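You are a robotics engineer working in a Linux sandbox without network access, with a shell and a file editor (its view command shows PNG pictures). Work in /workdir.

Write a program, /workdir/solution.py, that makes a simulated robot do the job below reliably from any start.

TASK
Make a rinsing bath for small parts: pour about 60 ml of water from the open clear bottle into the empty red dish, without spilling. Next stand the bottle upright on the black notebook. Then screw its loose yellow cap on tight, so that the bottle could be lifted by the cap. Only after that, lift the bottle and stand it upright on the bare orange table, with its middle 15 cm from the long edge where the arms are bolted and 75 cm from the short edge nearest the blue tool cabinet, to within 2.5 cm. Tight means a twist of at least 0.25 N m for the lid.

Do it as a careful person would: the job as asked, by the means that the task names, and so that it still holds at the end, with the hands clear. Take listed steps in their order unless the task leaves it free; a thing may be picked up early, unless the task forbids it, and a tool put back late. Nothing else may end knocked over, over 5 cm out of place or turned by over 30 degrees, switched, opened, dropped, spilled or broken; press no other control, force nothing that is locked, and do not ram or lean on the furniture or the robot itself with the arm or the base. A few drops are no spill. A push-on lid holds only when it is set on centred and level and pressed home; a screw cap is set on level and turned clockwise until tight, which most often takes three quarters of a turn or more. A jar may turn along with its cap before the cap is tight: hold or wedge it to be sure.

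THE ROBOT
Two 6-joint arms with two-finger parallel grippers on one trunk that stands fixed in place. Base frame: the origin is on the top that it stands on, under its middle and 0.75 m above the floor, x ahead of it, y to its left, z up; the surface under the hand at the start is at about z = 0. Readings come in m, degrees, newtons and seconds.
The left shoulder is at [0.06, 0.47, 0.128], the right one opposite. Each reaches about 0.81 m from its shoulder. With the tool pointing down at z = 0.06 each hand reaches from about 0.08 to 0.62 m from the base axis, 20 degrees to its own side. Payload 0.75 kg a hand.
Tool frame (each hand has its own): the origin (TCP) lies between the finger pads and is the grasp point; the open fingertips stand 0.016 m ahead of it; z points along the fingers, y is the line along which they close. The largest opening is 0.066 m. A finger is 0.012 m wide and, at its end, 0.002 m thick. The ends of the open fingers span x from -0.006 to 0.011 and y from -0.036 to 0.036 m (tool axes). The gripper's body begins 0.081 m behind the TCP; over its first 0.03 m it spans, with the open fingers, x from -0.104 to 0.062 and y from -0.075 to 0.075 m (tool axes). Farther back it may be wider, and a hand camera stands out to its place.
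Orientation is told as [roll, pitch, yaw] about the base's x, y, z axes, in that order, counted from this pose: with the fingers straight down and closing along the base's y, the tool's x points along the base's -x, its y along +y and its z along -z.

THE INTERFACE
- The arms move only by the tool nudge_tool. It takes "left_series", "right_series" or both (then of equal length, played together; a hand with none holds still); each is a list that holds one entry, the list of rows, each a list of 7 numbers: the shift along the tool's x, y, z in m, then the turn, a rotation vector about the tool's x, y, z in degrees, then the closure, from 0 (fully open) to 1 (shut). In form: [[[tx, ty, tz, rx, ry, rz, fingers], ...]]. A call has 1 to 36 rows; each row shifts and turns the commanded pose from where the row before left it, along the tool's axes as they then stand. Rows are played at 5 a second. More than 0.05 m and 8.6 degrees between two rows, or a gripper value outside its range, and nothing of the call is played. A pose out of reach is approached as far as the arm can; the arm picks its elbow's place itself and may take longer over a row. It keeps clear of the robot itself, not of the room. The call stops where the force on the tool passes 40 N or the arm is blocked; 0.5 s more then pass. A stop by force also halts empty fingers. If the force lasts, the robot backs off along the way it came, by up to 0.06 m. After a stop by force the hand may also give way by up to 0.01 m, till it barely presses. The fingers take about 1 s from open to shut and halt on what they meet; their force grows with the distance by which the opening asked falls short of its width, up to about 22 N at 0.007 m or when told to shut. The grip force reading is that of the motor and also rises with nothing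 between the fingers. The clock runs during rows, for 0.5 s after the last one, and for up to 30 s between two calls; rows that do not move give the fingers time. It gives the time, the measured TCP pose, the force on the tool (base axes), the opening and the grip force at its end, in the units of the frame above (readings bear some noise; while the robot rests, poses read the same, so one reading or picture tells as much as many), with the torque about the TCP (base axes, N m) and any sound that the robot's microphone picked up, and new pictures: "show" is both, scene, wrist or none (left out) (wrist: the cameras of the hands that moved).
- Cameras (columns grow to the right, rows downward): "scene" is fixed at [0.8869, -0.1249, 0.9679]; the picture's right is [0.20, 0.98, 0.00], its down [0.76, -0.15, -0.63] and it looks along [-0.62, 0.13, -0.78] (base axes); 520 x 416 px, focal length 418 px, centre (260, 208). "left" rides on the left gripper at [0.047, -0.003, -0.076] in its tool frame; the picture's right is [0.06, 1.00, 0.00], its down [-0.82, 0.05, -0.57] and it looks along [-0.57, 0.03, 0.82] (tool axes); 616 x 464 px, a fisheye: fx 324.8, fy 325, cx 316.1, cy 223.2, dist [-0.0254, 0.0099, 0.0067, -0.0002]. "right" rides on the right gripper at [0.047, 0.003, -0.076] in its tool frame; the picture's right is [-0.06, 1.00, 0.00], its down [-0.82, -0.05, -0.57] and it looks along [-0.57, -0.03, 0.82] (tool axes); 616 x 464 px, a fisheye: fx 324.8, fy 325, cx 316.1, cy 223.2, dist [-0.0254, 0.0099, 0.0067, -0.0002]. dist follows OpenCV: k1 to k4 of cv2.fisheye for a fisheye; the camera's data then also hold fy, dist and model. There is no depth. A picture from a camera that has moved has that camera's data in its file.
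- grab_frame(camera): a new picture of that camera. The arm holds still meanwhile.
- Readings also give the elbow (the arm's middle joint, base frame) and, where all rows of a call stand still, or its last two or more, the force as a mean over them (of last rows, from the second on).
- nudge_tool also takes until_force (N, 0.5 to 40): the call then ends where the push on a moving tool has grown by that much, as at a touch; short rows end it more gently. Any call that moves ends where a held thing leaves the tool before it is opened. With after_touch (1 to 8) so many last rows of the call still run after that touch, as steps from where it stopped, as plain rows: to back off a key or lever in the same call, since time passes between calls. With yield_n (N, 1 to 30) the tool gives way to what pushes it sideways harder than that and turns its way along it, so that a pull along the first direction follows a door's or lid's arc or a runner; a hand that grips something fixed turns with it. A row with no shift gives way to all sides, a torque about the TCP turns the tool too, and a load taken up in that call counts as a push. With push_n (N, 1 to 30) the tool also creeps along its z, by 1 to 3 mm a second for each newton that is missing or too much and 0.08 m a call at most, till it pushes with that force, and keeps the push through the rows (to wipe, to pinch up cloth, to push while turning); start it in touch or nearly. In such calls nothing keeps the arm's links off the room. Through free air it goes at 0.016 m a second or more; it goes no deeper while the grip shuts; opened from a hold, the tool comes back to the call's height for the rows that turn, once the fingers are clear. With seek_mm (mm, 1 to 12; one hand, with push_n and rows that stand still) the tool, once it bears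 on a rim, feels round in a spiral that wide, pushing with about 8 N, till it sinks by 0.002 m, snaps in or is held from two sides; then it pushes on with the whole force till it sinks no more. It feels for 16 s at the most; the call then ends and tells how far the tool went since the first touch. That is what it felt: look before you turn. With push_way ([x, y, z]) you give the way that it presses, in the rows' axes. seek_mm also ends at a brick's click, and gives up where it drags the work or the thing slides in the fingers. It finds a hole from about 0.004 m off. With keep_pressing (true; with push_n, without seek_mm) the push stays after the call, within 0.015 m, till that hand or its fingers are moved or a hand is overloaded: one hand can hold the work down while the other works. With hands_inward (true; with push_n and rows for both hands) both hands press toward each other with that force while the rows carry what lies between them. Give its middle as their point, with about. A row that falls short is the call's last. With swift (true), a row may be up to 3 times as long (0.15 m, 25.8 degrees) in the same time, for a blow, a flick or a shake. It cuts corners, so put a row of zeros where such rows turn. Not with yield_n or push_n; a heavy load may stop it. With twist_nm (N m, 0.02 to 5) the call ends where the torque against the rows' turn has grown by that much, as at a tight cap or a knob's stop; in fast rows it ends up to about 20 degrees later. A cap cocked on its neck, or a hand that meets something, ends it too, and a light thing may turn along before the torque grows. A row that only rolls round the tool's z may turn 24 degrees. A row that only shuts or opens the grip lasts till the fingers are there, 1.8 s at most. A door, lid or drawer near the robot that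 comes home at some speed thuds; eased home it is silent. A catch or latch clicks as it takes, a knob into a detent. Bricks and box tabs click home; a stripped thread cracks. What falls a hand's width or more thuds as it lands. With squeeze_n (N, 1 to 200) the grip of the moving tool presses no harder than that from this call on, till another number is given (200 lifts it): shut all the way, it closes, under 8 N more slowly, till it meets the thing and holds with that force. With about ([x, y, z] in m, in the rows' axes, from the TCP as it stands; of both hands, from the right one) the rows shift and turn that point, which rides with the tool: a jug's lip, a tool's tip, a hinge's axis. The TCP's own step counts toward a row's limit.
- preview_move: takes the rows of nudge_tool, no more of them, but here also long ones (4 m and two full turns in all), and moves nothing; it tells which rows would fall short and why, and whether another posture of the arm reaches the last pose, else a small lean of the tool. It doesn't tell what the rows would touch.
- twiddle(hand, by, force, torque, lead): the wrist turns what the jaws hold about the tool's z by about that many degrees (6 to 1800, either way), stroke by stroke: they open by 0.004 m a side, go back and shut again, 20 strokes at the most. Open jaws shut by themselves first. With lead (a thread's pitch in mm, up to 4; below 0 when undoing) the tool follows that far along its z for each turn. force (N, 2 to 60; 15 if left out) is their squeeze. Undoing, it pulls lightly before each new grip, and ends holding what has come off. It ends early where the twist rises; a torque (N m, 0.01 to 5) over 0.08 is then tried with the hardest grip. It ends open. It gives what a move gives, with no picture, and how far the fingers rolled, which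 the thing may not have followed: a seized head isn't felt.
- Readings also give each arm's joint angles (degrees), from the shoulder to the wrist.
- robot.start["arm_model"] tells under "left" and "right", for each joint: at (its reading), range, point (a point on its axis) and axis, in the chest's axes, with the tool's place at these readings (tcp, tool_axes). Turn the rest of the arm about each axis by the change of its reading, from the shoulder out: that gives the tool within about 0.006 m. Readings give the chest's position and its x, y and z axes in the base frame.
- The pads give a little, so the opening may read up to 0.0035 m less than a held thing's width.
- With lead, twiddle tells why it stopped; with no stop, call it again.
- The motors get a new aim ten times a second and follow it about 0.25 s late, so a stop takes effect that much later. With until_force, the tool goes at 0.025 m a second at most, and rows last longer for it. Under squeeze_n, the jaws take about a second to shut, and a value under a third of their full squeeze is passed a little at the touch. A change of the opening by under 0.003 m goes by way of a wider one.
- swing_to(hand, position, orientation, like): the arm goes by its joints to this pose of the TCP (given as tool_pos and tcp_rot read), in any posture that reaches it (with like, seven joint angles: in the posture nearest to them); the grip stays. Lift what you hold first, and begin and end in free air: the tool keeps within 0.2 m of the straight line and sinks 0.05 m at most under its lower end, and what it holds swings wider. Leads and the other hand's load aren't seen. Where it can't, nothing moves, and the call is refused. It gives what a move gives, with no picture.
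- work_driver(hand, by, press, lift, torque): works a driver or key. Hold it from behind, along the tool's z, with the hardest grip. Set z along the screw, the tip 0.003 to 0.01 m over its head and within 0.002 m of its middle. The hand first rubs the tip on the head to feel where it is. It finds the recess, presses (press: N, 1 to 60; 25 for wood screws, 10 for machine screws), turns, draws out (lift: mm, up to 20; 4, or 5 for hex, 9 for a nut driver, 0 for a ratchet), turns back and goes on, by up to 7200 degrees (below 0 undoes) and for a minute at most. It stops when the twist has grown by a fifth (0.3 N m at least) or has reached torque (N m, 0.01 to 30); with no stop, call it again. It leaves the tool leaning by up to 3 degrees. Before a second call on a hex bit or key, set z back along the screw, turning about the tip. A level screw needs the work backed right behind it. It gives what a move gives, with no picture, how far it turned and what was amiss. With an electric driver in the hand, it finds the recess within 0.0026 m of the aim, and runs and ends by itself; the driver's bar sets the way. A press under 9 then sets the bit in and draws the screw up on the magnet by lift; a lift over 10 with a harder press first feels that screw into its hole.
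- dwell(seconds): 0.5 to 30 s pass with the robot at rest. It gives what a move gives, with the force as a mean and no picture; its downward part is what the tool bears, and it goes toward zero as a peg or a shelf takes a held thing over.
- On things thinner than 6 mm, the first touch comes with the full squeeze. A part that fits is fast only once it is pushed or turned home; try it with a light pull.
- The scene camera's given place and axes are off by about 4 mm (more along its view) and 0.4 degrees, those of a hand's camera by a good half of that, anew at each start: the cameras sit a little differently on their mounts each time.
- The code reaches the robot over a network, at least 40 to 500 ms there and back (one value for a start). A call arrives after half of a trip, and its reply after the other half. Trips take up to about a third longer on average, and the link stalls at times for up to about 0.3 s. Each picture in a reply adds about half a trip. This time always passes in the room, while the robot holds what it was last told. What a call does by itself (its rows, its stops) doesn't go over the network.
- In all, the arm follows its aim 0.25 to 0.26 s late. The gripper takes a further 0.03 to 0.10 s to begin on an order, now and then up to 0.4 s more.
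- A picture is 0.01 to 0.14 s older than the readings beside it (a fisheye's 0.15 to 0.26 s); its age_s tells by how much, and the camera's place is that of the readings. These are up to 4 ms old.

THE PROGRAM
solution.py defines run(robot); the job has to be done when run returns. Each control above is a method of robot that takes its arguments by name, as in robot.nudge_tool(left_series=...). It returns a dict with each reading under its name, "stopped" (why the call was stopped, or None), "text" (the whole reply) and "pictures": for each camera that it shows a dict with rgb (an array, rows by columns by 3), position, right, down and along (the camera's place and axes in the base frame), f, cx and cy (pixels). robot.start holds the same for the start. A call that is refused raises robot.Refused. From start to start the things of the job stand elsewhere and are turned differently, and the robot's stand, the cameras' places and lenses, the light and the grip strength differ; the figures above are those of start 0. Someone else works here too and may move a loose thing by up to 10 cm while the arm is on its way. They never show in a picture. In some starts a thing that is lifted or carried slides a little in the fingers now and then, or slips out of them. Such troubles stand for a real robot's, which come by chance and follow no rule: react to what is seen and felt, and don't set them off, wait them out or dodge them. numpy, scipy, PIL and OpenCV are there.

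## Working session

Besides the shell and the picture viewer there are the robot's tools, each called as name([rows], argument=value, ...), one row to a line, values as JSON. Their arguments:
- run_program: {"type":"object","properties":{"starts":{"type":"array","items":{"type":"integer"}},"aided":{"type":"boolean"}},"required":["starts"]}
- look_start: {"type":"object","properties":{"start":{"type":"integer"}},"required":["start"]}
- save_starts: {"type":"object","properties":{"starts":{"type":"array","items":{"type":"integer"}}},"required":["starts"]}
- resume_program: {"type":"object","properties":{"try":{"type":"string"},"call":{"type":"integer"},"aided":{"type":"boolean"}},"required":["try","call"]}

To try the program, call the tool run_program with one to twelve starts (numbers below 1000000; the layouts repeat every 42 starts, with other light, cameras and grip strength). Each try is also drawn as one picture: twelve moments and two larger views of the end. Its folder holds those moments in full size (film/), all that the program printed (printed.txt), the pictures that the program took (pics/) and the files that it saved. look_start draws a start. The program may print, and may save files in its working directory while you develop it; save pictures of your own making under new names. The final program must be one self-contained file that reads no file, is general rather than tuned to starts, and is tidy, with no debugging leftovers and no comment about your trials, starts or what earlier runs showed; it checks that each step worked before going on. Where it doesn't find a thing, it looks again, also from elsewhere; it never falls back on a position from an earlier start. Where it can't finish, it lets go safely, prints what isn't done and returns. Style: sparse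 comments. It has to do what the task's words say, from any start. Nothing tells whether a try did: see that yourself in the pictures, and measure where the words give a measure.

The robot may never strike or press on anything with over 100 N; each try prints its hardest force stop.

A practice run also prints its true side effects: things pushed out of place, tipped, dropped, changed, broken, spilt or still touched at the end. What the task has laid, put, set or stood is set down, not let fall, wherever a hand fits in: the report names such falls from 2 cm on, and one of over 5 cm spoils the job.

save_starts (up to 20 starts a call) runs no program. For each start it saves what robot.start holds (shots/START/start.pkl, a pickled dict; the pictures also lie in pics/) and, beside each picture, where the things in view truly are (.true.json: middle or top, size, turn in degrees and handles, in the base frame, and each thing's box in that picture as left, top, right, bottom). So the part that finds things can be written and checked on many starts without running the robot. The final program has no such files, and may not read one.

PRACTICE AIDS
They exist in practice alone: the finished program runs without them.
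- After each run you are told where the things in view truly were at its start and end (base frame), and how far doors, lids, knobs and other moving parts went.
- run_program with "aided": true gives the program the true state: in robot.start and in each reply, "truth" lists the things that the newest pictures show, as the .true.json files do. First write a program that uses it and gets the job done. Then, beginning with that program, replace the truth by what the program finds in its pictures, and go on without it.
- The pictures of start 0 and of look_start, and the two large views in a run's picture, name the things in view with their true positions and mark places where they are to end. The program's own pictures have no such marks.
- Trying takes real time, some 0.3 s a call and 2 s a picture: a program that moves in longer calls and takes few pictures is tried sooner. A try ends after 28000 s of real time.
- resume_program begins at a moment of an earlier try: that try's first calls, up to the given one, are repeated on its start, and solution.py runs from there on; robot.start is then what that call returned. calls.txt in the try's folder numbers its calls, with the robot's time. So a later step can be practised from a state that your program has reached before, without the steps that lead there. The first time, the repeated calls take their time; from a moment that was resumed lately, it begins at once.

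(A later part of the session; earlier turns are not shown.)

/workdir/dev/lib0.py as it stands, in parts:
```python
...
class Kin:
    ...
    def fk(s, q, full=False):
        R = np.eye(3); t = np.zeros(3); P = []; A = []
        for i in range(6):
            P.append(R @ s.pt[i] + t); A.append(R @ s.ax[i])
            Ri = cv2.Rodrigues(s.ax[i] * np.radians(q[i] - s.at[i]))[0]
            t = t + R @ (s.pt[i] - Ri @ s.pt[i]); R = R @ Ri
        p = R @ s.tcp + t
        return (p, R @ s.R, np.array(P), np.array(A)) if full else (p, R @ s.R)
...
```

```bash
cd /workdir; cat dev/exp3.py dev/cam.py dev/feas.py dev/sheet.py dev/notes.sh
```

```text
def pour_pose(lip, down, roll, grip_z):
    h = heading(lip)
    for _ in range(20):
        R = tool_R(h, down, roll); b = R @ tool_R(0, down).T @ UP
        low = unit(-UP + b * b[2]) if b[2] < 0.999 else np.zeros(3)
        p = lip - b * (0.213 - grip_z) - low * 0.011
        h = heading(p)
    return p, R, np.degrees(np.arccos(b[2]))
def run(robot):
    a = TArm(robot, [0, 0.25, -0.79, -0.24, 2.7, -0.96], [0.0059, -0.0012, -0.0018])
    b = np.array([0.052, -0.217, 0.0]); h = heading(b); r = np.linalg.norm(b - AXIS); D = 30; gz = 0.11
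    a.path([(pol(0.24, 45, 0.33), tool_R(45, 75)), (pol(r - 0.04, h, 0.31), tool_R(h, 55)), (pol(r - 0.03, h, 0.23), tool_R(h, D))]); a.say('over')
    a.go(pol(r, h, 0.18)); a.say('at'); a.settle(3); a.grab(tag='pre')
    a.go(pol(r, h, 0.145), v=0.008); a.say('at'); a.settle(2); a.grab(tag='pre2')
    a.go(pol(r, h, gz), v=0.006); a.say('down'); a.grab(tag='down')
    a.grip(1); a.say('shut'); a.grab(tag='shut')
    a.go(pol(r, h, gz + 0.07), v=0.01); a.say('lift'); a.settle(); a.grab(tag='lift')
    dish = np.array([0.252, -0.325, 0.0])
    p, R, t = pour_pose(dish + [0, 0, 0.13], D, 75, gz); note(p, t, R_to_rpy(R))
    hh = heading(p); rr = np.linalg.norm((p - AXIS)[:2])
    a.path([(pol(r + (rr - r) * u, h + (hh - h) * u, gz + 0.08), tool_R(h + (hh - h) * u, D)) for u in np.linspace(0.2, 1, 5)], v=0.015, w=3); a.say('by dish'); a.grab(tag='upright')
    ps = []
    for roll in range(10, 76, 5):
        p1, R1, t = pour_pose(dish + [0, 0, 0.13], D, roll, gz); u = roll / 75
        ps.append((pol(rr, hh, gz + 0.08) * (1 - u * u) + p * u * u, tool_R(hh, D, roll)))
    a.path(ps, v=0.01, w=2.5); a.say('tilted'); a.settle(); a.grab(tag='t63'); a.grab('scene')
    for roll in np.arange(78, 93, 2.0):
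        p, R, t = pour_pose(dish + [0, 0, 0.13 - (roll - 75) * 0.001], D, roll, gz)
        a.go(p, R, w=1); a.say(f'roll {roll} tilt {t:.1f}'); a.grab(tag=f'r{roll}')
        a.take(robot.dwell(seconds=2)); a.say('dwell'); a.grab(tag=f'r{roll}b')
    a.grab('scene')
    a.path(ps[::-1] + [(pol(rr, hh, gz + 0.08), tool_R(hh, D))], v=0.01, w=3); a.say('up'); a.grab(tag='upright'); a.grab('scene')
    nb = np.array([0.454, -0.299, 0.019]); h = heading(nb)
    a.go(nb + [0, 0, gz + 0.04], tool_R(h, D), v=0.015); a.settle(); a.grab(tag='over nb')
    a.go(nb + [0, 0, gz - 0.004], v=0.003); a.say('set'); a.grab(tag='set')
    a.grip(0); a.say('open'); a.grab(tag='open')
    a.go(nb + [0, 0, 0.19], v=0.008); a.say('off'); a.go(nb + pol(-0.05, h, 0.28) - AXIS, tool_R(h, 70)); a.grab(tag='off')
import numpy as np, cv2
from scipy.spatial.transform import Rotation as Rot
class Cam:
    def __init__(s, pic):
        s.rgb = pic['rgb']; s.c = np.array(pic['position'], float)
        s.R = Rot.from_matrix(np.array([pic['right'], pic['down'], pic['along']], float).T).as_matrix()
        s.f = np.array([pic['f'], pic.get('fy', pic['f'])], float); s.pp = np.array([pic['cx'], pic['cy']], float)
        s.k = np.array(pic['dist'], float) if pic.get('model') == 'fisheye' else None
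    def pix(s, X):
        if s.k is None: return X[..., :2] / np.maximum(X[..., 2:], 1e-6) * s.f + s.pp
        r = np.hypot(X[..., 0], X[..., 1]) + 1e-12; t = np.arctan2(r, X[..., 2]); t2 = t * t; k = s.k
        return X[..., :2] * (t * (1 + t2 * (k[0] + t2 * (k[1] + t2 * (k[2] + t2 * k[3])))) / r)[..., None] * s.f + s.pp
    def proj(s, P): return s.pix((np.asarray(P, float) - s.c) @ s.R)
    def local(s, uv):
        m = (np.asarray(uv, float) - s.pp) / s.f
        if s.k is None:
            v = np.concatenate([m, np.ones_like(m[..., :1])], -1); return v / np.linalg.norm(v, axis=-1, keepdims=True)
        d = np.linalg.norm(m, axis=-1) + 1e-12; t = d.copy(); k = s.k
        for _ in range(8):
            t2 = t * t; t = d / (1 + t2 * (k[0] + t2 * (k[1] + t2 * (k[2] + t2 * k[3]))))
        return np.concatenate([m * (np.sin(t) / d)[..., None], np.cos(t)[..., None]], -1)
    def ray(s, uv): return s.local(uv) @ s.R.T
    def hit(s, uv, z):
        r = s.ray(uv); return s.c + r * ((z - s.c[2]) / r[..., 2])[..., None]
    def ortho(s, x0, x1, y0, y1, z, res=0.001, img=None):
        X, Y = np.meshgrid(np.arange(x0, x1, res), np.arange(y0, y1, res), indexing='ij')
        uv = s.proj(np.stack([X, Y, np.full_like(X, z)], -1)).astype(np.float32)
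        return cv2.remap(s.rgb if img is None else img, uv[..., 0], uv[..., 1], cv2.INTER_CUBIC)
from lib0 import *
np.set_printoptions(precision=0,suppress=True,linewidth=200)
st=pickle.load(open('/workdir/shots/0/start.pkl','rb')); k=Kin(st)
def sol(p,R):
    W=p-0.2*R[:,2]; h=np.degrees(np.arctan2(W[1]+0.47,W[0]-0.06))
    q,e=k.ik(np.array(p),R,[h,-20,130,-70,70,0],200); return f"{q} e{e:.3f} rW {np.hypot(W[0]-0.06,W[1]+0.47):.2f}"
for b in [(0.04,-0.223),(0.128,-0.075),(0.003,-0.165),(0.105,-0.22)]:
    for psi in (105,120,135,150): print(b,psi,sol(np.array([*b,0.11]),tool_R(psi,15)))
for psi in (70,90,110):
    for roll in (0,-75,75): print('pour',psi,roll,sol(np.array([0.33,-0.34,0.12]),tool_R(psi,15,roll)),(tool_R(psi,15,roll)@tool_R(0,15).T@[0,0,1])*100)
for b in [(0.308,-0.24),(0.48,-0.4),(0.48,-0.27),(0.34,-0.37)]:
    for psi in (60,90): print(b,psi,sol(np.array([*b,0.13]),tool_R(psi,15)))
import sys,cv2,numpy as np,glob,os
def sheet(files,cols,out,scale=1.0):
    ims=[]
    for f in files:
        i=cv2.imread(f); 
        c=np.zeros((464,616,3),np.uint8)
        k=min(464/i.shape[0],616/i.shape[1]); i=cv2.resize(i,None,fx=k,fy=k)
        c[:i.shape[0],:i.shape[1]]=i[:464,:616]
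        cv2.putText(c,'/'.join(f.split('/')[-3:]).replace('pics/','')[-28:],(3,14),0,0.5,(255,255,255),1)
        ims.append(cv2.resize(c,None,fx=scale,fy=scale,interpolation=cv2.INTER_AREA))
    while len(ims)%cols: ims.append(np.zeros_like(ims[0]))
    cv2.imwrite(out,np.vstack([np.hstack(ims[i:i+cols]) for i in range(0,len(ims),cols)]))
if __name__=='__main__':
    sheet(sys.argv[3:],int(sys.argv[1]),'/workdir/dev/v.png',float(sys.argv[2]))
#!/bin/bash
grep -v "red parts dish\|'lid'" $1/notes.txt | sed "s/'name': //; s/'foot_top_z'.*\]//; s/  */ /g" | cut -c1-${2:-230}
```

View /workdir/start0/pics/000_scene.png

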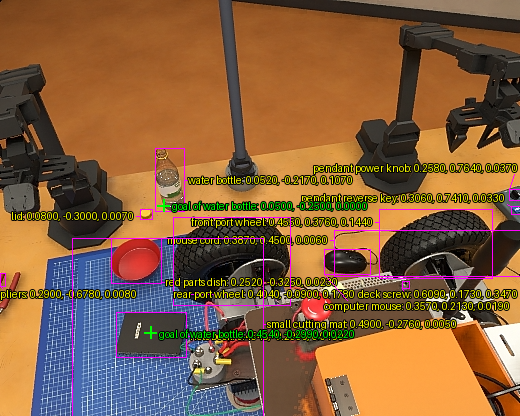

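```bash
cd /workdir; cat > dev/t1.py <<'EOF'
from lib0 import *
np.set_printoptions(precision=4,suppress=True,linewidth=200)
st=pickle.load(open('/workdir/shots/0/start.pkl','rb')); k=Kin(st)
p,R,P,A=k.fk(np.zeros(6),True); print(P,A,p,R,k.rng,sep='\n')
print(st['text'])
import json
for t in json.load(open('/workdir/shots/0/pics/000_scene.true.json')): 
    print(t) if not isinstance(t,str) else None
EOF
cd dev; python t1.py | cut -c1-260 | head -70
```

```text
[[ 0.06   -0.4699  0.08  ]
 [ 0.06   -0.4699  0.128 ]
 [ 0.1195 -0.4699  0.428 ]
 [ 0.1195 -0.4699  0.628 ]
 [ 0.1195 -0.4699  0.728 ]
 [ 0.1195 -0.4699  0.8327]]
[[ 0.      0.      1.    ]
 [-0.      1.      0.    ]
 [-0.      1.      0.    ]
 [-0.0001 -0.0001  1.    ]
 [-0.      1.     -0.    ]
 [-0.0001  0.0001  1.    ]]
[ 0.1193 -0.4699  0.9277]
[[ 1.     -0.0009 -0.0009]
 [ 0.0009  1.      0.0001]
 [ 0.0009 -0.0001  1.    ]]
[[-175.  175.]
 [-104.   70.]
 [   2.  178.]
 [-175.  175.]
 [-105.  126.]
 [-175.  175.]]
t: 0.0
left_tool_pos: [0.3005, 0.47, 0.3264]
left_tcp_rot: [0.1, 0.3, -0.1]
left_ft_force: [-0.2, -0.1, -0.5]
left_ft_torque: [-0.02, 0.07, 0.0]
left_width: 0.0658
left_grip_force: 0.0
left_joint angles: [0.1, -19.3, 0.0, 90.8, -0.2, 108.9, -0.1]
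left_elbow: [0.0163, 0.4675, 0.4297]
right_tool_pos: [0.2731, -0.4249, 0.3216]
right_tcp_rot: [-0.2, 0.2, 0.0]
right_ft_force: [0.5, 0.0, -0.2]
right_ft_torque: [0.01, -0.02, 0.03]
right_width: 0.0659
right_grip_force: 0.1
right_joint angles: [12.1, -23.7, 0.0, 95.3, -0.1, 108.7, 12.0]
right_elbow: [-0.0045, -0.4842, 0.4269]
chest position: [0.0, 0.0001, 0.128]
chest axes: [[1.0, 0.0, 0.0], [0.0, 1.0, 0.0], [0.0, 0.0, 1.0]]
```

```bash
cd /workdir; cat > dev/k0.py <<'EOF'
import numpy as np, cv2, pickle
from scipy.spatial.transform import Rotation as Rot
np.set_printoptions(precision=4, suppress=True, linewidth=250)
LOGF = None
def note(*a):
    global LOGF
    if LOGF is None: LOGF = open('notes.txt', 'w')
    print(*a, file=LOGF, flush=True)

UP = np.array([0.0, 0.0, 1.0])
R0 = np.diag([-1.0, 1.0, -1.0])
JOINTS = [0, 1, 3, 4, 5, 6]

def rotv(v): return cv2.Rodrigues(np.radians(np.asarray(v, float)))[0]
def logR(R): return Rot.from_matrix(R).as_rotvec(degrees=True)
def unit(v):
    v = np.asarray(v, float); return v / np.linalg.norm(v)
def Ry(a):
    c, s = np.cos(np.radians(a)), np.sin(np.radians(a)); return np.array([[c, 0, s], [0, 1, 0], [-s, 0, c]])
def Rz(a):
    c, s = np.cos(np.radians(a)), np.sin(np.radians(a)); return np.array([[c, -s, 0], [s, c, 0], [0, 0, 1]])
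def rpy_to_R(rpy): return Rot.from_euler('xyz', rpy, degrees=True).as_matrix() @ R0
def tool_R(heading, down, roll=0.0): return Rz(heading) @ Ry(90 + down) @ Rz(roll)
def way(h): return np.array([np.cos(np.radians(h)), np.sin(np.radians(h)), 0.0])
def wrap(a): return (a + 180) % 360 - 180

class Kin:
    def __init__(s, start, side='right'):
        m = start['arm_model'][side]
        P = np.array(m['point'])[JOINTS] + start['chest position']
        s.S = P[1]; s.rng = np.array(m['range'])[JOINTS]
        s.E = np.array([0.0595, 0, 0.3]); s.L2 = 0.3; s.L3 = 0.1997
    def fk(s, q, full=False):
        A = Rz(q[0]); E = s.S + A @ Ry(q[1]) @ s.E
        B = A @ Ry(q[1] + q[2]); W = E + B[:, 2] * s.L2
        R = B @ Rz(q[3]) @ Ry(q[4]) @ Rz(q[5]); p = W + R[:, 2] * s.L3
        return (p, R, E, W) if full else (p, R)
    def ik(s, p, R, near):
        W = p - R[:, 2] * s.L3 - s.S; r = np.hypot(W[0], W[1]); d = np.linalg.norm(W); L1 = np.linalg.norm(s.E)
        q1 = np.degrees(np.arctan2(W[1], W[0])); phi = np.degrees(np.arctan2(r, W[2]))
        ac = lambda a, b: np.degrees(np.arccos(np.clip((a * a + d * d - b * b) / (2 * a * d), -1, 1)))
        q2 = phi - ac(L1, s.L2) - np.degrees(np.arctan2(s.E[0], s.E[2])); fore = phi + ac(s.L2, L1)
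        M = (Rz(q1) @ Ry(fore)).T @ R
        a, b, c = np.degrees([np.arctan2(M[1, 2], M[0, 2]), np.arccos(np.clip(M[2, 2], -1, 1)), np.arctan2(M[2, 1], -M[2, 0])])
        opts = [near[3:] + wrap(np.array(w) - near[3:]) for w in ((a, b, c), (a + 180, -b, c + 180))]
        return np.r_[q1, q2, fore - q2, min(opts, key=lambda w: np.abs(w - near[3:]).sum())]
    def margin(s, q): return np.minimum(q - s.rng[:, 0], s.rng[:, 1] - q).min()

class Arm:
    def __init__(s, robot, dq=np.zeros(6), shift=np.zeros(3)):
        s.r = robot; s.kin = Kin(robot.start); s.dq = np.array(dq, float); s.shift = np.array(shift, float)
        s.take(robot.start); s.g = 0.0 if s.w > 0.06 else 1.0; s.log = []
        s.sync()
    def sync(s):
        s.qc = s.q.copy(); s.corr = np.zeros(6); s.aq = s.q + s.dq
    def take(s, d):
        s.d = d; q = np.array(d['right_joint angles'])[JOINTS]
        s.q = q; s.w = d['right_width']; s.F = np.array(d['right_ft_force'])
        s.p, s.R = s.pose(q + s.dq)
    def pose(s, q):
        p, R = s.kin.fk(q); return p + s.shift, R
    @property
    def aim(s): return s.pose(s.aq)
    def solve(s, p, R, near=None): return s.kin.ik(np.asarray(p, float) - s.shift, R, s.aq if near is None else near)
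    def line(s, poses, v=0.03, w=6.0, q=None):
        q = s.aq if q is None else q; p0, Ra = s.pose(q); out = []
        for p1, Rb in poses:
            p1 = np.asarray(p1, float); rv = logR(Ra.T @ Rb)
            n = max(1, int(np.ceil(max(np.linalg.norm(p1 - p0) / v, np.linalg.norm(rv) / w) - 1e-6)))
            for i in range(1, n + 1):
                q = s.solve(p0 + (p1 - p0) * i / n, Ra @ rotv(rv * i / n), q); out.append(q)
            p0, Ra = p1, Rb
        return out
    def arc(s, q1, v=0.03, w=6.0, q=None):
        q = s.aq if q is None else q
        P = [s.kin.fk(q + (q1 - q) * u) for u in np.linspace(0, 1, 9)]
        n = max(max(np.linalg.norm(b[0] - a[0]) / v, np.linalg.norm(logR(a[1].T @ b[1])) / w) for a, b in zip(P, P[1:])) * 8
        n = int(max(n, np.abs(q1 - q).max() / (1.5 * w))) + 1
        return [q + (q1 - q) * i / n for i in range(1, n + 1)]
    def play(s, qs, g=None, **kw):
        s.g = s.g if g is None else g
        for k in range(0, len(qs), 36):
            rows = []; p0, Ra = s.kin.fk(s.qc)
            for q in qs[k:k + 36]:
                if s.kin.margin(q) < 0: note('LIMIT', q)
                s.aq = q; s.qc = q - s.dq + s.corr; p1, Rb = s.kin.fk(s.qc)
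                rows.append([float(x) for x in (*(Ra.T @ (p1 - p0)), *logR(Ra.T @ Rb), s.g)]); p0, Ra = p1, Rb
            s.take(s.r.nudge_tool(right_series=[rows], **kw))
            if s.d['stopped']:
                s.say('STOP'); s.sync(); break
        return s.d
    def go(s, p, R=None, g=None, v=0.03, w=6.0, **kw): return s.play(s.line([(p, s.aim[1] if R is None else R)], v, w), g, **kw)
    def settle(s, n=2, tol=0.001):
        for _ in range(n):
            p, R = s.aim
            if np.linalg.norm(p - s.p) < tol and np.linalg.norm(logR(s.R.T @ R)) < 0.5: break
            s.corr += s.aq - s.dq - s.q; s.play([s.aq]); s.say('  settle')
    def grip(s, g, **kw): return s.play([s.aq], g, **kw)
    def dwell(s, t): s.take(s.r.dwell(seconds=t))
    def say(s, tag=''):
        d = s.d; p, R = s.aim
        note(tag, 't', d['t'], 'p', s.p, 'aim-p', np.round((p - s.p) * 1000, 1), np.round(logR(R @ s.R.T), 1), 'q', s.q, 'F', s.F, 'T', d['right_ft_torque'], 'w', s.w, d['right_grip_force'], d['stopped'],
             [l for l in d['text'].split('\n') if not l.startswith(('left_', 'right_', 'chest', 't:', 'right joints'))])
    def grab(s, cam='right', tag=''):
        d = s.r.grab_frame(camera=cam)
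        s.log.append(dict(tag=tag, cam=cam, pic=d['pictures'][cam], truth=d.get('truth'), q=s.q, p=s.p, R=s.R, d={k: v for k, v in s.d.items() if k != 'pictures'}))
        pickle.dump(s.log, open('log.pkl', 'wb'))
        for t in d.get('truth', []):
            if t['name'] in ('water bottle', 'red parts dish', 'lid'): note('      ', len(s.log), tag, {k: v for k, v in t.items() if k not in ('size',)})
        return d
EOF
cat > dev/exp4.py <<'EOF'

def pour_pose(lip, psi, tilt, D, gz):
    R = tool_R(psi, D + tilt); b = Rz(psi) @ Ry(tilt) @ UP; low = Rz(psi) @ Ry(tilt) @ [1, 0, 0]
    return lip - b * (0.213 - gz) - low * 0.011, R
def run(robot):
    a = Arm(robot, [0, 0.25, -0.79, -0.24, 2.7, -0.96], [0.0059, -0.0012, -0.0018])
    b = np.array([0.052, -0.217, 0.0]); psi = 130; D = 15; gz = 0.10
    q = a.solve(b - way(psi) * 0.04 + UP * 0.19, tool_R(psi, D), np.array([40, -20, 150, 90, 80, -120.]))
    note(q)
    q1 = a.solve(b - way(psi) * 0.10 + UP * 0.27, tool_R(psi, 30), q)
    a.play(a.arc(q1)); a.say('over'); a.grab(tag='over')
    a.go(b - way(psi) * 0.04 + UP * 0.19, tool_R(psi, D)); a.settle(); a.grab(tag='pre')
    a.go(b + UP * 0.18, v=0.01); a.settle(); a.grab(tag='pre')
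    a.go(b + UP * 0.145, v=0.008); a.say('at'); a.settle(2)
    a.go(b + UP * gz, v=0.006); a.say('down'); a.grab(tag='down')
    a.grip(1); a.say('shut'); a.grab(tag='shut')
    a.go(b + UP * (gz + 0.08), v=0.01); a.say('lift'); a.settle(); a.grab(tag='lift')
    dish = np.array([0.252, -0.325, 0.0]); psi = 110
    lip = dish - way(psi) * 0.015 + UP * 0.12
    p, R = pour_pose(lip, psi, 75, D, gz)
    ps = [(np.r_[p[:2], 0.19], tool_R(psi, D + 20))]
    for t in (40, 55, 62):
        p1, R1 = pour_pose(lip + UP * 0.213 * (np.cos(np.radians(t)) - np.cos(np.radians(75))), psi, t, D, gz); ps.append((p1, R1))
    a.play(a.line(ps, 0.015, 3)); a.say('tilted'); a.settle(); a.grab(tag='t62'); a.grab('scene')
    for t in np.arange(64, 78.1, 1.5):
        p, R = pour_pose(lip + UP * 0.213 * (np.cos(np.radians(t)) - np.cos(np.radians(75))), psi, t, D, gz)
        a.go(p, R, w=1); a.say(f'tilt {t:.1f}'); a.grab(tag=f'r{t}')
        a.dwell(2); a.say('dwell'); a.grab(tag=f'r{t}b')
    a.grab('scene')
    a.play(a.line(ps[::-1], 0.015, 3)); a.say('up'); a.grab(tag='up'); a.grab('scene')
    nb = np.array([0.454, -0.32, 0.019]); psi = 80
    a.go(nb + UP * (gz + 0.04), tool_R(psi, D), v=0.015, w=3); a.settle(); a.grab(tag='over nb')
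    a.go(nb + UP * (gz - 0.004), v=0.003); a.say('set'); a.grab(tag='set')
    a.grip(0); a.say('open'); a.grab(tag='open')
    a.go(nb + UP * 0.19, v=0.008); a.say('off'); a.go(nb - way(psi) * 0.06 + UP * 0.21); a.grab(tag='off')
    a.go(dish + [0, -0.07, 0.1], tool_R(90, 85)); a.grab(tag='dish')
    a.go(dish + [0, -0.09, 0.07], tool_R(90, 70)); a.grab(tag='dish')
EOF
cat dev/k0.py dev/exp4.py > solution.py
cd dev; python - <<'EOF'
from k0 import *
st=pickle.load(open('/workdir/shots/0/start.pkl','rb')); k=Kin(st)
q=np.array(st['right_joint angles'])[JOINTS]; p,R=k.fk(q); print(p,st['right_tool_pos'],logR(R@rpy_to_R(st['right_tcp_rot']).T), k.ik(p,R,q),q)
import lib0
print(np.abs(lib0.tool_R(30,20,10)-tool_R(30,20,10)).max())
EOF
```

```text
[ 0.2728 -0.4246  0.3216] [0.2731, -0.4249, 0.3216] [0.0448 0.0737 0.0676] [ 12.1 -23.7  95.3  -0.1 108.7  12. ] [ 12.1 -23.7  95.3  -0.1 108.7  12. ]
1.1102230246251565e-16
```

run_program(starts=[0], aided=true)

```text
start 0: the program ran to its end; ended at 136 s after 84 calls; force stops 0; side effects: none; picture: runs/009_start0/film.png
truly, at the start (base frame, m): water bottle middle [0.052, -0.217, 0.107], turned 144.0 degrees; red parts dish middle [0.252, -0.325, 0.023], turned -112.0 degrees; notebook middle [0.454, -0.299, 0.013], turned 166.0 degrees; table front strip top [0.04, 0.15, 0.0], turned -90.0 degrees; front port wheel middle [0.455, 0.376, 0.144], turned to -0.0 degrees (shut 0.0, open 360.0); mouse cord middle [0.387, 0.45, 0.006]; mouse scroll wheel middle [0.365, 0.244, 0.025], turned to 0.0 degrees (shut 0.0, open 360.0); rear port wheel middle [0.404, -0.09, 0.178], turned to -0.0 degrees (shut 0.0, open 360.0); lid middle [0.08, -0.3, 0.007], turned -90.0 degrees; pendant reverse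 key middle [0.306, 0.741, 0.033], slid to -0.0 (shut 0.0, open 0.002); pliers middle [0.29, -0.678, 0.008], turned -10.0 degrees; computer mouse middle [0.357, 0.213, 0.019], turned -106.0 degrees; small cutting mat middle [0.49, -0.276, 0.005], turned -89.0 degrees; pendant power knob middle [0.258, 0.764, 0.037], turned to 0.0 degrees (shut 0.0, open 90.0); pendant spin key middle [0.302, 0.77, 0.033], slid to -0.0 (shut 0.0, open 0.002); deck screw middle [0.609, 0.173, 0.347], turned -90.0 degrees
truly, at the end (base frame, m): water bottle middle [0.46, -0.313, 0.125], turned 93.0 degrees; red parts dish middle [0.252, -0.325, 0.023], turned -112.0 degrees; notebook middle [0.454, -0.299, 0.013], turned 166.0 degrees; table front strip top [0.04, 0.15, 0.0], turned -90.0 degrees; lid middle [0.08, -0.3, 0.007], turned -90.0 degrees; front port wheel middle [0.455, 0.376, 0.144], turned to -0.0 degrees (shut 0.0, open 360.0); small cutting mat middle [0.49, -0.276, 0.005], turned -88.0 degrees; pliers middle [0.29, -0.678, 0.008], turned -10.0 degrees; mouse cord middle [0.387, 0.45, 0.006]; rear port wheel middle [0.404, -0.09, 0.178], turned to -0.0 degrees (shut 0.0, open 360.0); mouse scroll wheel middle [0.365, 0.244, 0.025], turned to 0.0 degrees (shut 0.0, open 360.0); pendant reverse key middle [0.306, 0.741, 0.033], slid to -0.0 (shut 0.0, open 0.002); large cutting mat middle [0.625, -0.259, 0.002], turned -89.0 degrees; computer mouse middle [0.357, 0.213, 0.019], turned -106.0 degrees; pendant power knob middle [0.258, 0.764, 0.037], turned to 0.0 degrees (shut 0.0, open 90.0); pendant spin key middle [0.302, 0.77, 0.033], slid to -0.0 (shut 0.0, open 0.002)
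truly, parts that move: front port wheel turns from 0 (shut) to 360 (open) degrees: -0 at the start, -0 to -0 on the way, -0 at the end; mouse scroll wheel turns from 0 (shut) to 360 (open) degrees: 0 at the start, 0 to 0 on the way, 0 at the end; rear port wheel turns from 0 (shut) to 360 (open) degrees: -0 at the start, -0 to -0 on the way, -0 at the end; pendant reverse key slides from 0 (shut) to 2 (open) mm: -0 at the start, -0 to -0 on the way, -0 at the end; pendant power knob turns from 0 (shut) to 90 (open) degrees: 0 at the start, 0 to 0 on the way, 0 at the end; pendant spin key slides from 0 (shut) to 2 (open) mm: -0 at the start, -0 to -0 on the way, -0 at the end; pendant forward key slides from 0 (shut) to 2 (open) mm: -0 at the start, -0 to -0 on the way, -0 at the end; battery isolator knob turns from 0 (shut) to 90 (open) degrees: 90 at the start, 90 to 90 on the way, 90 at the end
```

```bash
cd /workdir; dev/notes.sh runs/009_start0 250; ls runs/009_start0 runs/009_start0/pics | tr '\n' ' '
```

```text
[ 29.1339 -27.5499 153.9477 71.5555 89.5983 -127.7673]
over t 6.0 p [ 0.1191 -0.295 0.2684] aim-p [-2.9 1.4 1.6] [ 1. -0.1 0.2] q [ 15.3 -36.2 133.2 55.2 104.9 -107.2] F [ 9.3 -1.1 4.7] T [-0.19, 0.2, 0.31] w 0.0659 0.0 None []
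 1 over {'water bottle', 'centre': [0.052, -0.217, 0.107], 'yaw': 144.0, 'tilt': 0, }
 settle t 9.9 p [ 0.0785 -0.2469 0.1886] aim-p [-0.7 -0.7 1.4] [-0.2 0.1 0.4] q [ 29.1 -27.6 155. 72.1 86.5 -127.3] F [-2.6 0.2 3.2] T [-0.25, -0.28, -0.23] w 0.0659 0.1 None []
 settle t 11.0 p [ 0.0766 -0.2482 0.1886] aim-p [1.1 0.6 1.4] [ 0.2 -0.7 -0.1] q [ 29.1 -27.4 155.1 71.9 87.1 -126.9] F [-2.9 3.1 0.7] T [-0.1, -0.25, -0.33] w 0.0659 0.0 None []
 2 pre {'water bottle', 'centre': [0.052, -0.217, 0.107], 'yaw': 144.0, 'tilt': 0, }
 settle t 14.9 p [ 0.0518 -0.2176 0.1791] aim-p [0.2 0.6 0.9] [ 0.1 -0.4 -0.2] q [ 43.8 -26.1 156.4 80.9 75.2 -127. ] F [ 4.1 -1.4 4.1] T [0.02, 0.17, 0.38] w 0.0659 0.0 None []
 settle t 16.1 p [ 0.0515 -0.2169 0.179 ] aim-p [ 0.5 -0.1 1. ] [ 0.1 -0.4 -0.1] q [ 44.1 -26.1 156.4 81.1 74.9 -126.9] F [ 2. -3.5 -0.2] T [0.1, 0.13, 0.35] w 0.0659 0.0 None []
 3 pre {'water bottle', 'centre': [0.052, -0.217, 0.107], 'yaw': 144.0, 'tilt': 0, }
at t 18.8 p [ 0.0524 -0.2154 0.1475] aim-p [-0.4 -1.6 -2.5] [-0.1 0.2 0.2] q [ 44.4 -18.8 159.4 83.9 72.8 -137.9] F [ 1.8 -0.9 6.2] T [0.22, 0.26, 0.18] w 0.0659 0.0 None []
 settle t 19.9 p [ 0.0524 -0.2169 0.1433] aim-p [-0.4 -0.1 1.7] [0. 0.2 0.2] q [ 44. -17.9 159.9 83.9 72.9 -139.3] F [-1.7 3. 6.5] T [-0.16, -0.21, -0.32] w 0.0659 0.0 None []
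 settle t 21.1 p [ 0.0523 -0.2173 0.1432] aim-p [-0.3 0.3 1.8] [ 0.2 -0.1 0.3] q [ 43.9 -17.9 160. 83.9 73. -139. ] F [2.2 1.4 0.6] T [-0.08, -0.18, -0.13] w 0.0659 0.0 None []
down t 23.7 p [ 0.0536 -0.2163 0.1014] aim-p [-1.6 -0.7 -1.4] [ 0.1 -0. 0.1] q [ 43.8 -4.3 162. 87.8 72. -155.3] F [3.6 0.3 7.2] T [0.2, 0.28, 0.25] w 0.0659 0.0 None []
 4 down {'water bottle', 'centre': [0.052, -0.217, 0.107], 'yaw': 144.0, 'tilt': 0, }
shut t 26.3 p [ 0.0533 -0.2165 0.1007] aim-p [-1.3 -0.5 -0.7] [ 0.1 -0.1 0.1] q [ 43.8 -4.1 162.1 87.9 72. -155.5] F [-0.6 -1.9 10.9] T [-0.26, -0.16, 0.01] w 0.0595 22.3 None []
 5 shut {'water bottle', 'centre': [0.052, -0.217, 0.107], 'yaw': 143.0, 'tilt': 0, }
lift t 29.6 p [ 0.0489 -0.2192 0.1703] aim-p [3.1 2.2 9.7] [ 1.7 -1.3 -0.2] q [ 44.3 -25. 157.4 80.9 74.5 -127.2] F [ -2. 4.7 -12.9] T [-0.08, -0.19, -0.39] w 0.0594 22.1 None []
 settle t 30.8 p [ 0.0514 -0.2172 0.1799] aim-p [0.6 0.2 0.1] [ 0.4 0.2 -0.4] q [ 44.2 -26.5 156. 80.4 74.8 -126.3] F [ 0.2 4.4 -13.2] T [-0.06, -0.17, -0.47] w 0.0594 21.1 None []
 settle t 31.9 p [ 0.0535 -0.2164 0.1817] aim-p [-1.5 -0.6 -1.7] [-0.4 0.5 -0.1] q [ 43.8 -26.5 155.9 80.8 75. -127. ] F [-0.2 4.5 -9.5] T [-0.28, -0.32, -0.26] w 0.0594 22.1 None []
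 6 lift {'water bottle', 'centre': [0.053, -0.216, 0.187], 'yaw': 144.0, 'tilt': 1, }
tilted t 42.2 p [ 0.295 -0.4341 0.1259] aim-p [-2. -3.6 -4.3] [-1.7 -0.3 0.3] q [ -2.6 -17.7 130. 14.5 71.4 -116. ] F [12.2 -1.4 -1.9] T [0.26, 0.33, 0.09] w 0.0594 21.5 None []
 settle t 43.5 p [ 0.2929 -0.4377 0.1211] aim-p [0.1 0. 0.4] [ 0.1 -0.4 -0.2] q [ -2. -17.7 130.7 12.7 70.6 -115.4] F [14. -2.2 -2.7] T [0.24, 0.39, 0.05] w 0.0594 21.9 None []
 7 t62 {'water bottle', 'centre': [0.29, -0.431, 0.122], 'yaw': 138.0, 'tilt': 61, }
 8 {'water bottle', 'centre': [0.29, -0.431, 0.122], 'yaw': 138.0, 'tilt': 61, }
tilt 64.0 t 46.2 p [ 0.2935 -0.4396 0.1179] aim-p [0. 0.5 0.7] [ 0.1 -0.2 -0. ] q [ -0.9 -18.1 131.4 10.9 69. -113.7] F [12.9 -1.1 -1.9] T [0.19, 0.37, 0.09] w 0.0594 21.1 None []
 9 r64.0 {'water bottle', 'centre': [0.29, -0.432, 0.119], 'yaw': 139.0, 'tilt': 63, }
dwell t 49.8 p [ 0.2932 -0.4388 0.1178] aim-p [ 0.3 -0.2 0.8] [ 0.2 -0.1 -0.1] q [ -0.7 -18.2 131.5 10.9 68.9 -113.6] F [10.8 -1.3 -3.9] T [0.17, 0.33, 0.05] w 0.0594 21.7 None []
 10 r64.0b {'water bottle', 'centre': [0.29, -0.432, 0.118], 'yaw': 139.0, 'tilt': 63, }
tilt 65.5 t 51.9 p [ 0.2938 -0.4403 0.1158] aim-p [0. 0.3 0.6] [ 0.3 -0.2 0. ] q [ 0.2 -18.3 131.8 9.4 68. -112.1] F [13.1 -0.5 -1.8] T [0.2, 0.39, 0.03] w 0.0594 21.1 None []
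 11 r65.5 {'water bottle', 'centre': [0.291, -0.433, 0.116], 'yaw': 140.0, 'tilt': 65, }
dwell t 55.6 p [ 0.2936 -0.4399 0.1157] aim-p [ 0.3 -0.1 0.7] [ 0.3 -0.1 -0.1] q [ 0.3 -18.4 131.9 9.4 67.9 -112.1] F [12. -1.5 -2.6] T [0.18, 0.33, 0.06] w 0.0594 21.8 None []
 12 r65.5b {'water bottle', 'centre': [0.29, -0.433, 0.116], 'yaw': 140.0, 'tilt': 64, }
tilt 67.0 t 57.7 p [ 0.2945 -0.4408 0.114 ] aim-p [-0.3 -0.1 0.1] [ 0.1 -0.1 -0.1] q [ 1.1 -18.5 132.2 8.2 67. -111. ] F [12.5 -1.3 -2.1] T [0.2, 0.41, 0.03] w 0.0594 21.8 None []
 13 r67.0 {'water bottle', 'centre': [0.291, -0.434, 0.114], 'yaw': 141.0, 'tilt': 66, }
dwell t 61.4 p [ 0.2933 -0.4407 0.113 ] aim-p [ 0.9 -0.2 1.1] [ 0.2 -0.3 -0.1] q [ 1.2 -18.5 132.4 8.1 67. -110.8] F [10. -1.3 -3.5] T [0.18, 0.27, 0.05] w 0.0594 21.7 None []
 14 r67.0b {'water bottle', 'centre': [0.29, -0.434, 0.114], 'yaw': 141.0, 'tilt': 66, }
tilt 68.5 t 63.6 p [ 0.2937 -0.4406 0.1112] aim-p [ 0.7 -1.1 0.6] [ 0.2 -0.1 0. ] q [ 2.4 -18.8 132.9 6.7 65.9 -109.1] F [12.9 -0.7 -1.5] T [0.18, 0.43, 0.07] w 0.0594 21.7 None []
 15 r68.5 {'water bottle', 'centre': [0.291, -0.434, 0.111], 'yaw': 142.0, 'tilt': 67, }
dwell t 67.4 p [ 0.2935 -0.4406 0.1111] aim-p [ 0.9 -1. 0.7] [0.2 0. 0. ] q [ 2.4 -18.9 133. 6.7 65.8 -109.1] F [ 9.8 -0.2 -3.5] T [0.19, 0.32, 0.01] w 0.0594 21.8 None []
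 16 r68.5b {'water bottle', 'centre': [0.29, -0.434, 0.111], 'yaw': 142.0, 'tilt': 67, }
tilt 70.0 t 69.5 p [ 0.2938 -0.4422 0.1087] aim-p [ 0.9 -0.2 0.7] [-0.1 -0.1 0. ] q [ 3. -18.9 133.4 5.5 65. -108.1] F [12.5 0.3 -2.1] T [0.17, 0.41, 0.04] w 0.0594 21.8 None []
 17 r70.0 {'water bottle', 'centre': [0.291, -0.436, 0.109], 'yaw': 143.0, 'tilt': 68, }
dwell t 73.1 p [ 0.2936 -0.4425 0.1086] aim-p [1.1 0.1 0.8] [ 0. -0. -0.] q [ 3. -19. 133.5 5.4 64.9 -108.1] F [10.1 -0.5 -1.7] T [0.17, 0.34, 0.03] w 0.0594 22.3 None []
 18 r70.0b {'water bottle', 'centre': [0.29, -0.436, 0.109], 'yaw': 143.0, 'tilt': 68, }
tilt 71.5 t 75.2 p [ 0.2942 -0.4427 0.1068] aim-p [ 0.8 -0.4 0.3] [-0.1 0. 0.1] q [ 4.1 -19.1 133.9 4. 64. -106.4] F [11.6 0. -2.6] T [0.18, 0.4, -0.02] w 0.0594 21.4 None []
 19 r71.5 {'water bottle', 'centre': [0.291, -0.436, 0.106], 'yaw': 145.0, 'tilt': 70, }
dwell t 78.9 p [ 0.2934 -0.4427 0.1062] aim-p [ 1.6 -0.4 0.8] [ 0. 0. -0.1] q [ 4.2 -19.2 134.1 3.9 63.9 -106.4] F [10.3 -0.9 -2.7] T [0.2, 0.34, 0.01] w 0.0594 21.0 None []
 20 r71.5b {'water bottle', 'centre': [0.29, -0.436, 0.106], 'yaw': 145.0, 'tilt': 70, }
tilt 73.0 t 80.9 p [ 0.2948 -0.4434 0.105 ] aim-p [ 0.4 -0.3 -0.4] [-0. 0.2 0.1] q [ 5.2 -19.2 134.3 2.4 63.1 -104.6] F [10.8 -0.6 -0.4] T [0.13, 0.42, 0.03] w 0.0594 22.0 None []
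 21 r73.0 {'water bottle', 'centre': [0.292, -0.437, 0.105], 'yaw': 147.0, 'tilt': 71, }
dwell t 84.5 p [ 0.2941 -0.4434 0.1044] aim-p [ 1.1 -0.3 0.2] [ 0. 0.2 -0. ] q [ 5.3 -19.3 134.5 2.3 63. -104.6] F [ 8.6 -0.8 -2.7] T [0.13, 0.37, -0.04] w 0.0594 22.0 None []
 22 r73.0b {'water bottle', 'centre': [0.291, -0.437, 0.104], 'yaw': 147.0, 'tilt': 71, }
tilt 74.5 t 86.8 p [ 0.2951 -0.4439 0.1029] aim-p [ 0.3 -0.3 -0.7] [ 0. 0.3 -0.2] q [ 6.4 -19.3 134.8 0.7 62.2 -103. ] F [ 9.2 0.2 -1.4] T [0.12, 0.4, -0.03] w 0.0594 21.9 None []
 23 r74.5 {'water bottle', 'centre': [0.292, -0.437, 0.103], 'yaw': 149.0, 'tilt': 73, }
dwell t 90.6 p [ 0.2951 -0.4438 0.1033] aim-p [ 0.3 -0.4 -1.1] [ 0.2 0.4 -0. ] q [ 6.6 -19.4 134.8 0.5 62.2 -102.6] F [ 5.3 -0.9 -1.9] T [0.13, 0.28, -0.03] w 0.0594 21.3 None []
 24 r74.5b {'water bottle', 'centre': [0.292, -0.437, 0.103], 'yaw': 149.0, 'tilt': 73, }
tilt 76.0 t 92.7 p [ 0.2958 -0.4447 0.1015] aim-p [-0.2 0. -1.7] [0.2 0.5 0.2] q [ 7.6 -19.4 135.2 -1.1 61.4 -100.7] F [ 7.4 -0.4 1.6] T [0.12, 0.4, -0.03] w 0.0594 22.1 None []
 25 r76.0 {'water bottle', 'centre': [0.293, -0.438, 0.101], 'yaw': 151.0, 'tilt': 75, }
dwell t 96.3 p [ 0.2955 -0.4442 0.101 ] aim-p [ 0. -0.4 -1.3] [0.3 0.5 0. ] q [ 7.8 -19.4 135.3 -1.2 61.3 -100.6] F [ 5.6 -0.3 -1.6] T [0.15, 0.18, -0.01] w 0.0594 21.6 None []
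 26 r76.0b {'water bottle', 'centre': [0.292, -0.437, 0.101], 'yaw': 151.0, 'tilt': 75, }
tilt 77.5 t 98.4 p [ 0.2962 -0.4446 0.0992] aim-p [-0.5 -0.4 -2. ] [-0.2 0.6 0.3] q [ 8.6 -19.4 135.7 -2.4 60.5 -99. ] F [ 6.7 -0.8 0.6] T [0.1, 0.4, -0.02] w 0.0594 21.9 None []
 27 r77.5 {'water bottle', 'centre': [0.293, -0.438, 0.099], 'yaw': 153.0, 'tilt': 76, }
dwell t 102.1 p [ 0.2961 -0.4449 0.0992] aim-p [-0.4 -0.1 -1.9] [-0.1 0.7 0.2] q [ 8.6 -19.5 135.8 -2.5 60.4 -99. ] F [ 5.4 -0.4 -0.9] T [0.11, 0.32, 0.0] w 0.0594 21.6 None []
 28 r77.5b {'water bottle', 'centre': [0.292, -0.438, 0.098], 'yaw': 153.0, 'tilt': 76, }
 29 {'water bottle', 'centre': [0.292, -0.438, 0.098], 'yaw': 153.0, 'tilt': 76, }
up t 108.8 p [ 0.2906 -0.4422 0.1902] aim-p [ 4.8 -2.1 -0.2] [ 1.7 0.4 -0.4] q [ -23.3 -5.6 119.9 37.1 102.8 -135.5] F [-9.5 6.7 -6.6] T [-0.31, -0.14, -0.14] w 0.0594 21.6 None []
 30 up {'water bottle', 'centre': [0.29, -0.438, 0.195], 'yaw': 124.0, 'tilt': 20, }
 31 {'water bottle', 'centre': [0.29, -0.438, 0.196], 'yaw': 124.0, 'tilt': 20, }
 settle t 115.3 p [ 0.4541 -0.3191 0.159 ] aim-p [-0.1 -0.9 -0. ] [0. 0.2 0.3] q [ -6.1 13. 117.8 81.3 74.5 -127.9] F [-12.5 -0.3 -1.2] T [0.09, 0.04, 0.39] w 0.0594 21.9 None []
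 32 over nb {'water bottle', 'centre': [0.454, -0.317, 0.164], 'yaw': 93.0, 'tilt': 2, }
set t 120.0 p [ 0.4585 -0.3185 0.1208] aim-p [-4.5 -1.5 -5.8] [-0.5 0.8 0.4] q [ -6. 18.9 118.7 83.6 73.7 -135.4] F [-1.6 -0.5 4.6] T [-0.04, 0.2, 0.22] w 0.0595 21.8 None []
 33 set {'water bottle', 'centre': [0.458, -0.316, 0.126], 'yaw': 93.0, 'tilt': 2, }
open t 123.0 p [ 0.4588 -0.3185 0.1204] aim-p [-4.8 -1.5 -5.4] [-0.6 0.6 0.5] q [ -6. 19. 118.7 83.7 73.7 -135.3] F [-3. 2.3 0.9] T [-0.23, 0.01, -0.25] w 0.0659 0.0 None []
 34 open {'water bottle', 'centre': [0.46, -0.313, 0.125], 'yaw': 93.0, 'tilt': 0, }
off t 127.1 p [ 0.4594 -0.3177 0.1997] aim-p [-5.4 -2.3 9.3] [-1. -1.2 0.6] q [ -5.9 9.5 114. 80.5 76.1 -119.1] F [ 0.2 0.8 -8.6] T [-0.12, -0.07, -0.4] w 0.0659 0.1 None []
 35 off {'water bottle', 'centre': [0.46, -0.313, 0.125], 'yaw': 93.0, 'tilt': 0, }
 36 dish {'water bottle', 'centre': [0.46, -0.313, 0.125], 'yaw': 93.0, 'tilt': 0, }
 37 dish {'water bottle', 'centre': [0.46, -0.313, 0.125], 'yaw': 93.0, 'tilt': 0, }
runs/009_start0: calls.txt film film.png log.pkl notes.txt pics printed.txt solution.py  runs/009_start0/pics: 000_left.json 000_left.png 000_right.json 000_right.png 000_scene.json 000_scene.png 003_right.json 003_right.png 008_right.json 008_right.png 013_right.json 013_right.png 019_right.json 019_right.png 022_right.json 022_right.png 027_right.json 027_right.png 032_right.json 032_right.png 033_scene.json 033_scene.png 035_right.json 035_right.png 038_right.json 038_right.png 040_right.json 040_right.png 043_right.json 043_right.png 045_right.json 045_right.png 048_right.json 048_right.png 050_right.json 050_right.png 053_right.json 053_right.png 055_right.json 055_right.png 058_right.json 058_right.png 060_right.json 060_right.png 063_right.json 063_right.png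 065_right.json 065_right.png 068_right.json 068_right.png 070_right.json 070_right.png 073_right.json 073_right.png 075_right.json 075_right.png 078_right.json 078_right.png 080_right.json 080_right.png 083_right.json 083_right.png 084_scene.json 084_scene.png 087_right.json 087_right.png 088_scene.json 088_scene.png 091_right.json 091_right.png 094_right.json 094_right.png 096_right.json 096_right.png 100_right.json 100_right.png 102_right.json 102_right.png 105_right.json 105_right.png 
```

```bash
cd /workdir; P=runs/009_start0/pics; python dev/sheet.py 3 1 $P/003_right.png $P/008_right.png $P/013_right.png $P/027_right.png $P/032_right.png $P/060_right.png $P/070_right.png $P/080_right.png $P/083_right.png; tail -5 runs/009_start0/printed.txt
```

```text
(no output)
```

View /workdir/dev/v.png

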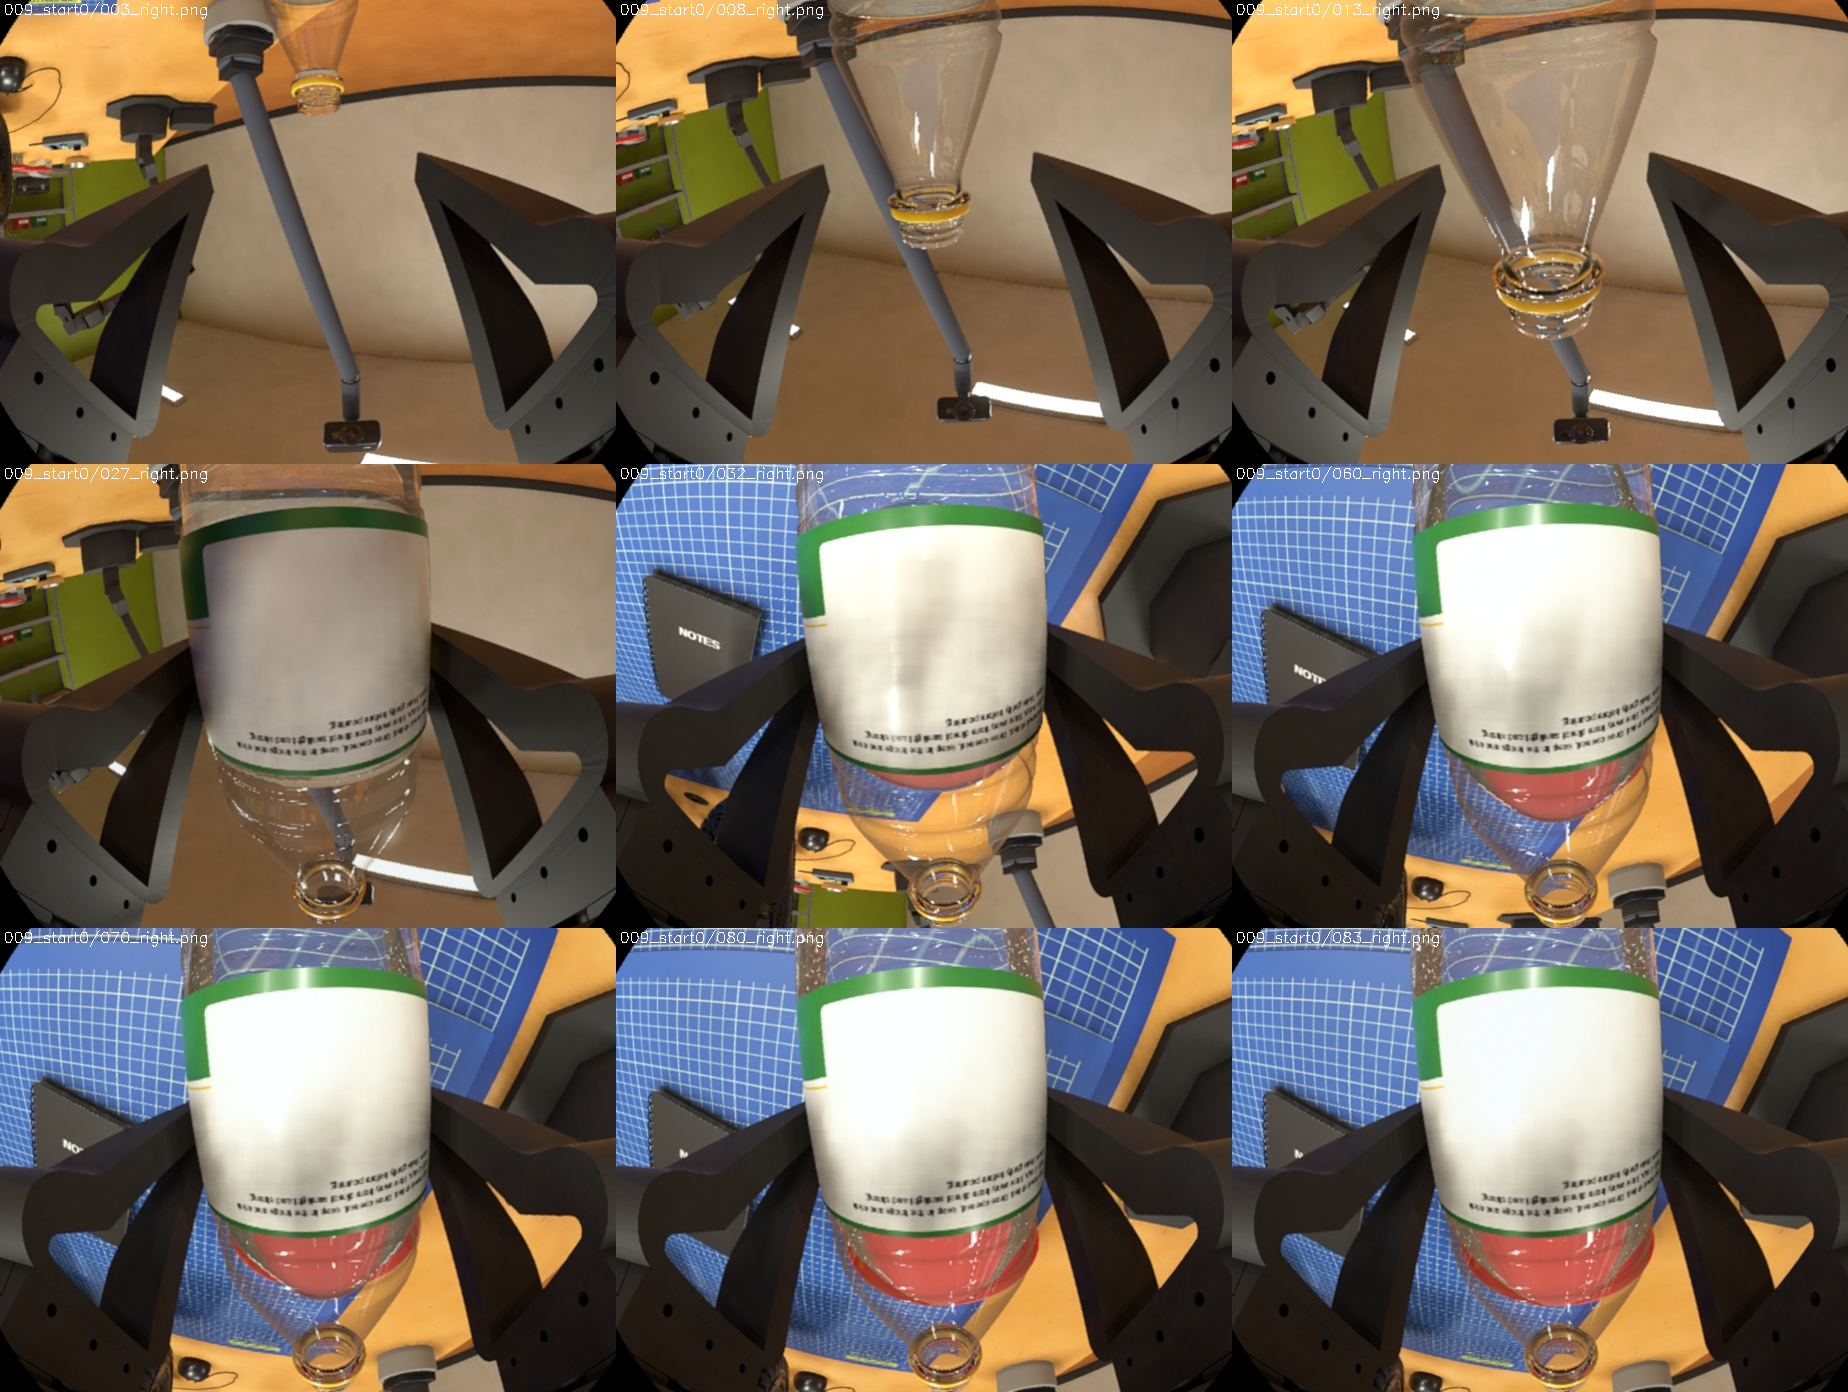

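```bash
cd /workdir; P=runs/009_start0/pics; python dev/sheet.py 2 1.3 $P/084_scene.png $P/087_right.png $P/102_right.png $P/105_right.png
```

```text
(no output)
```

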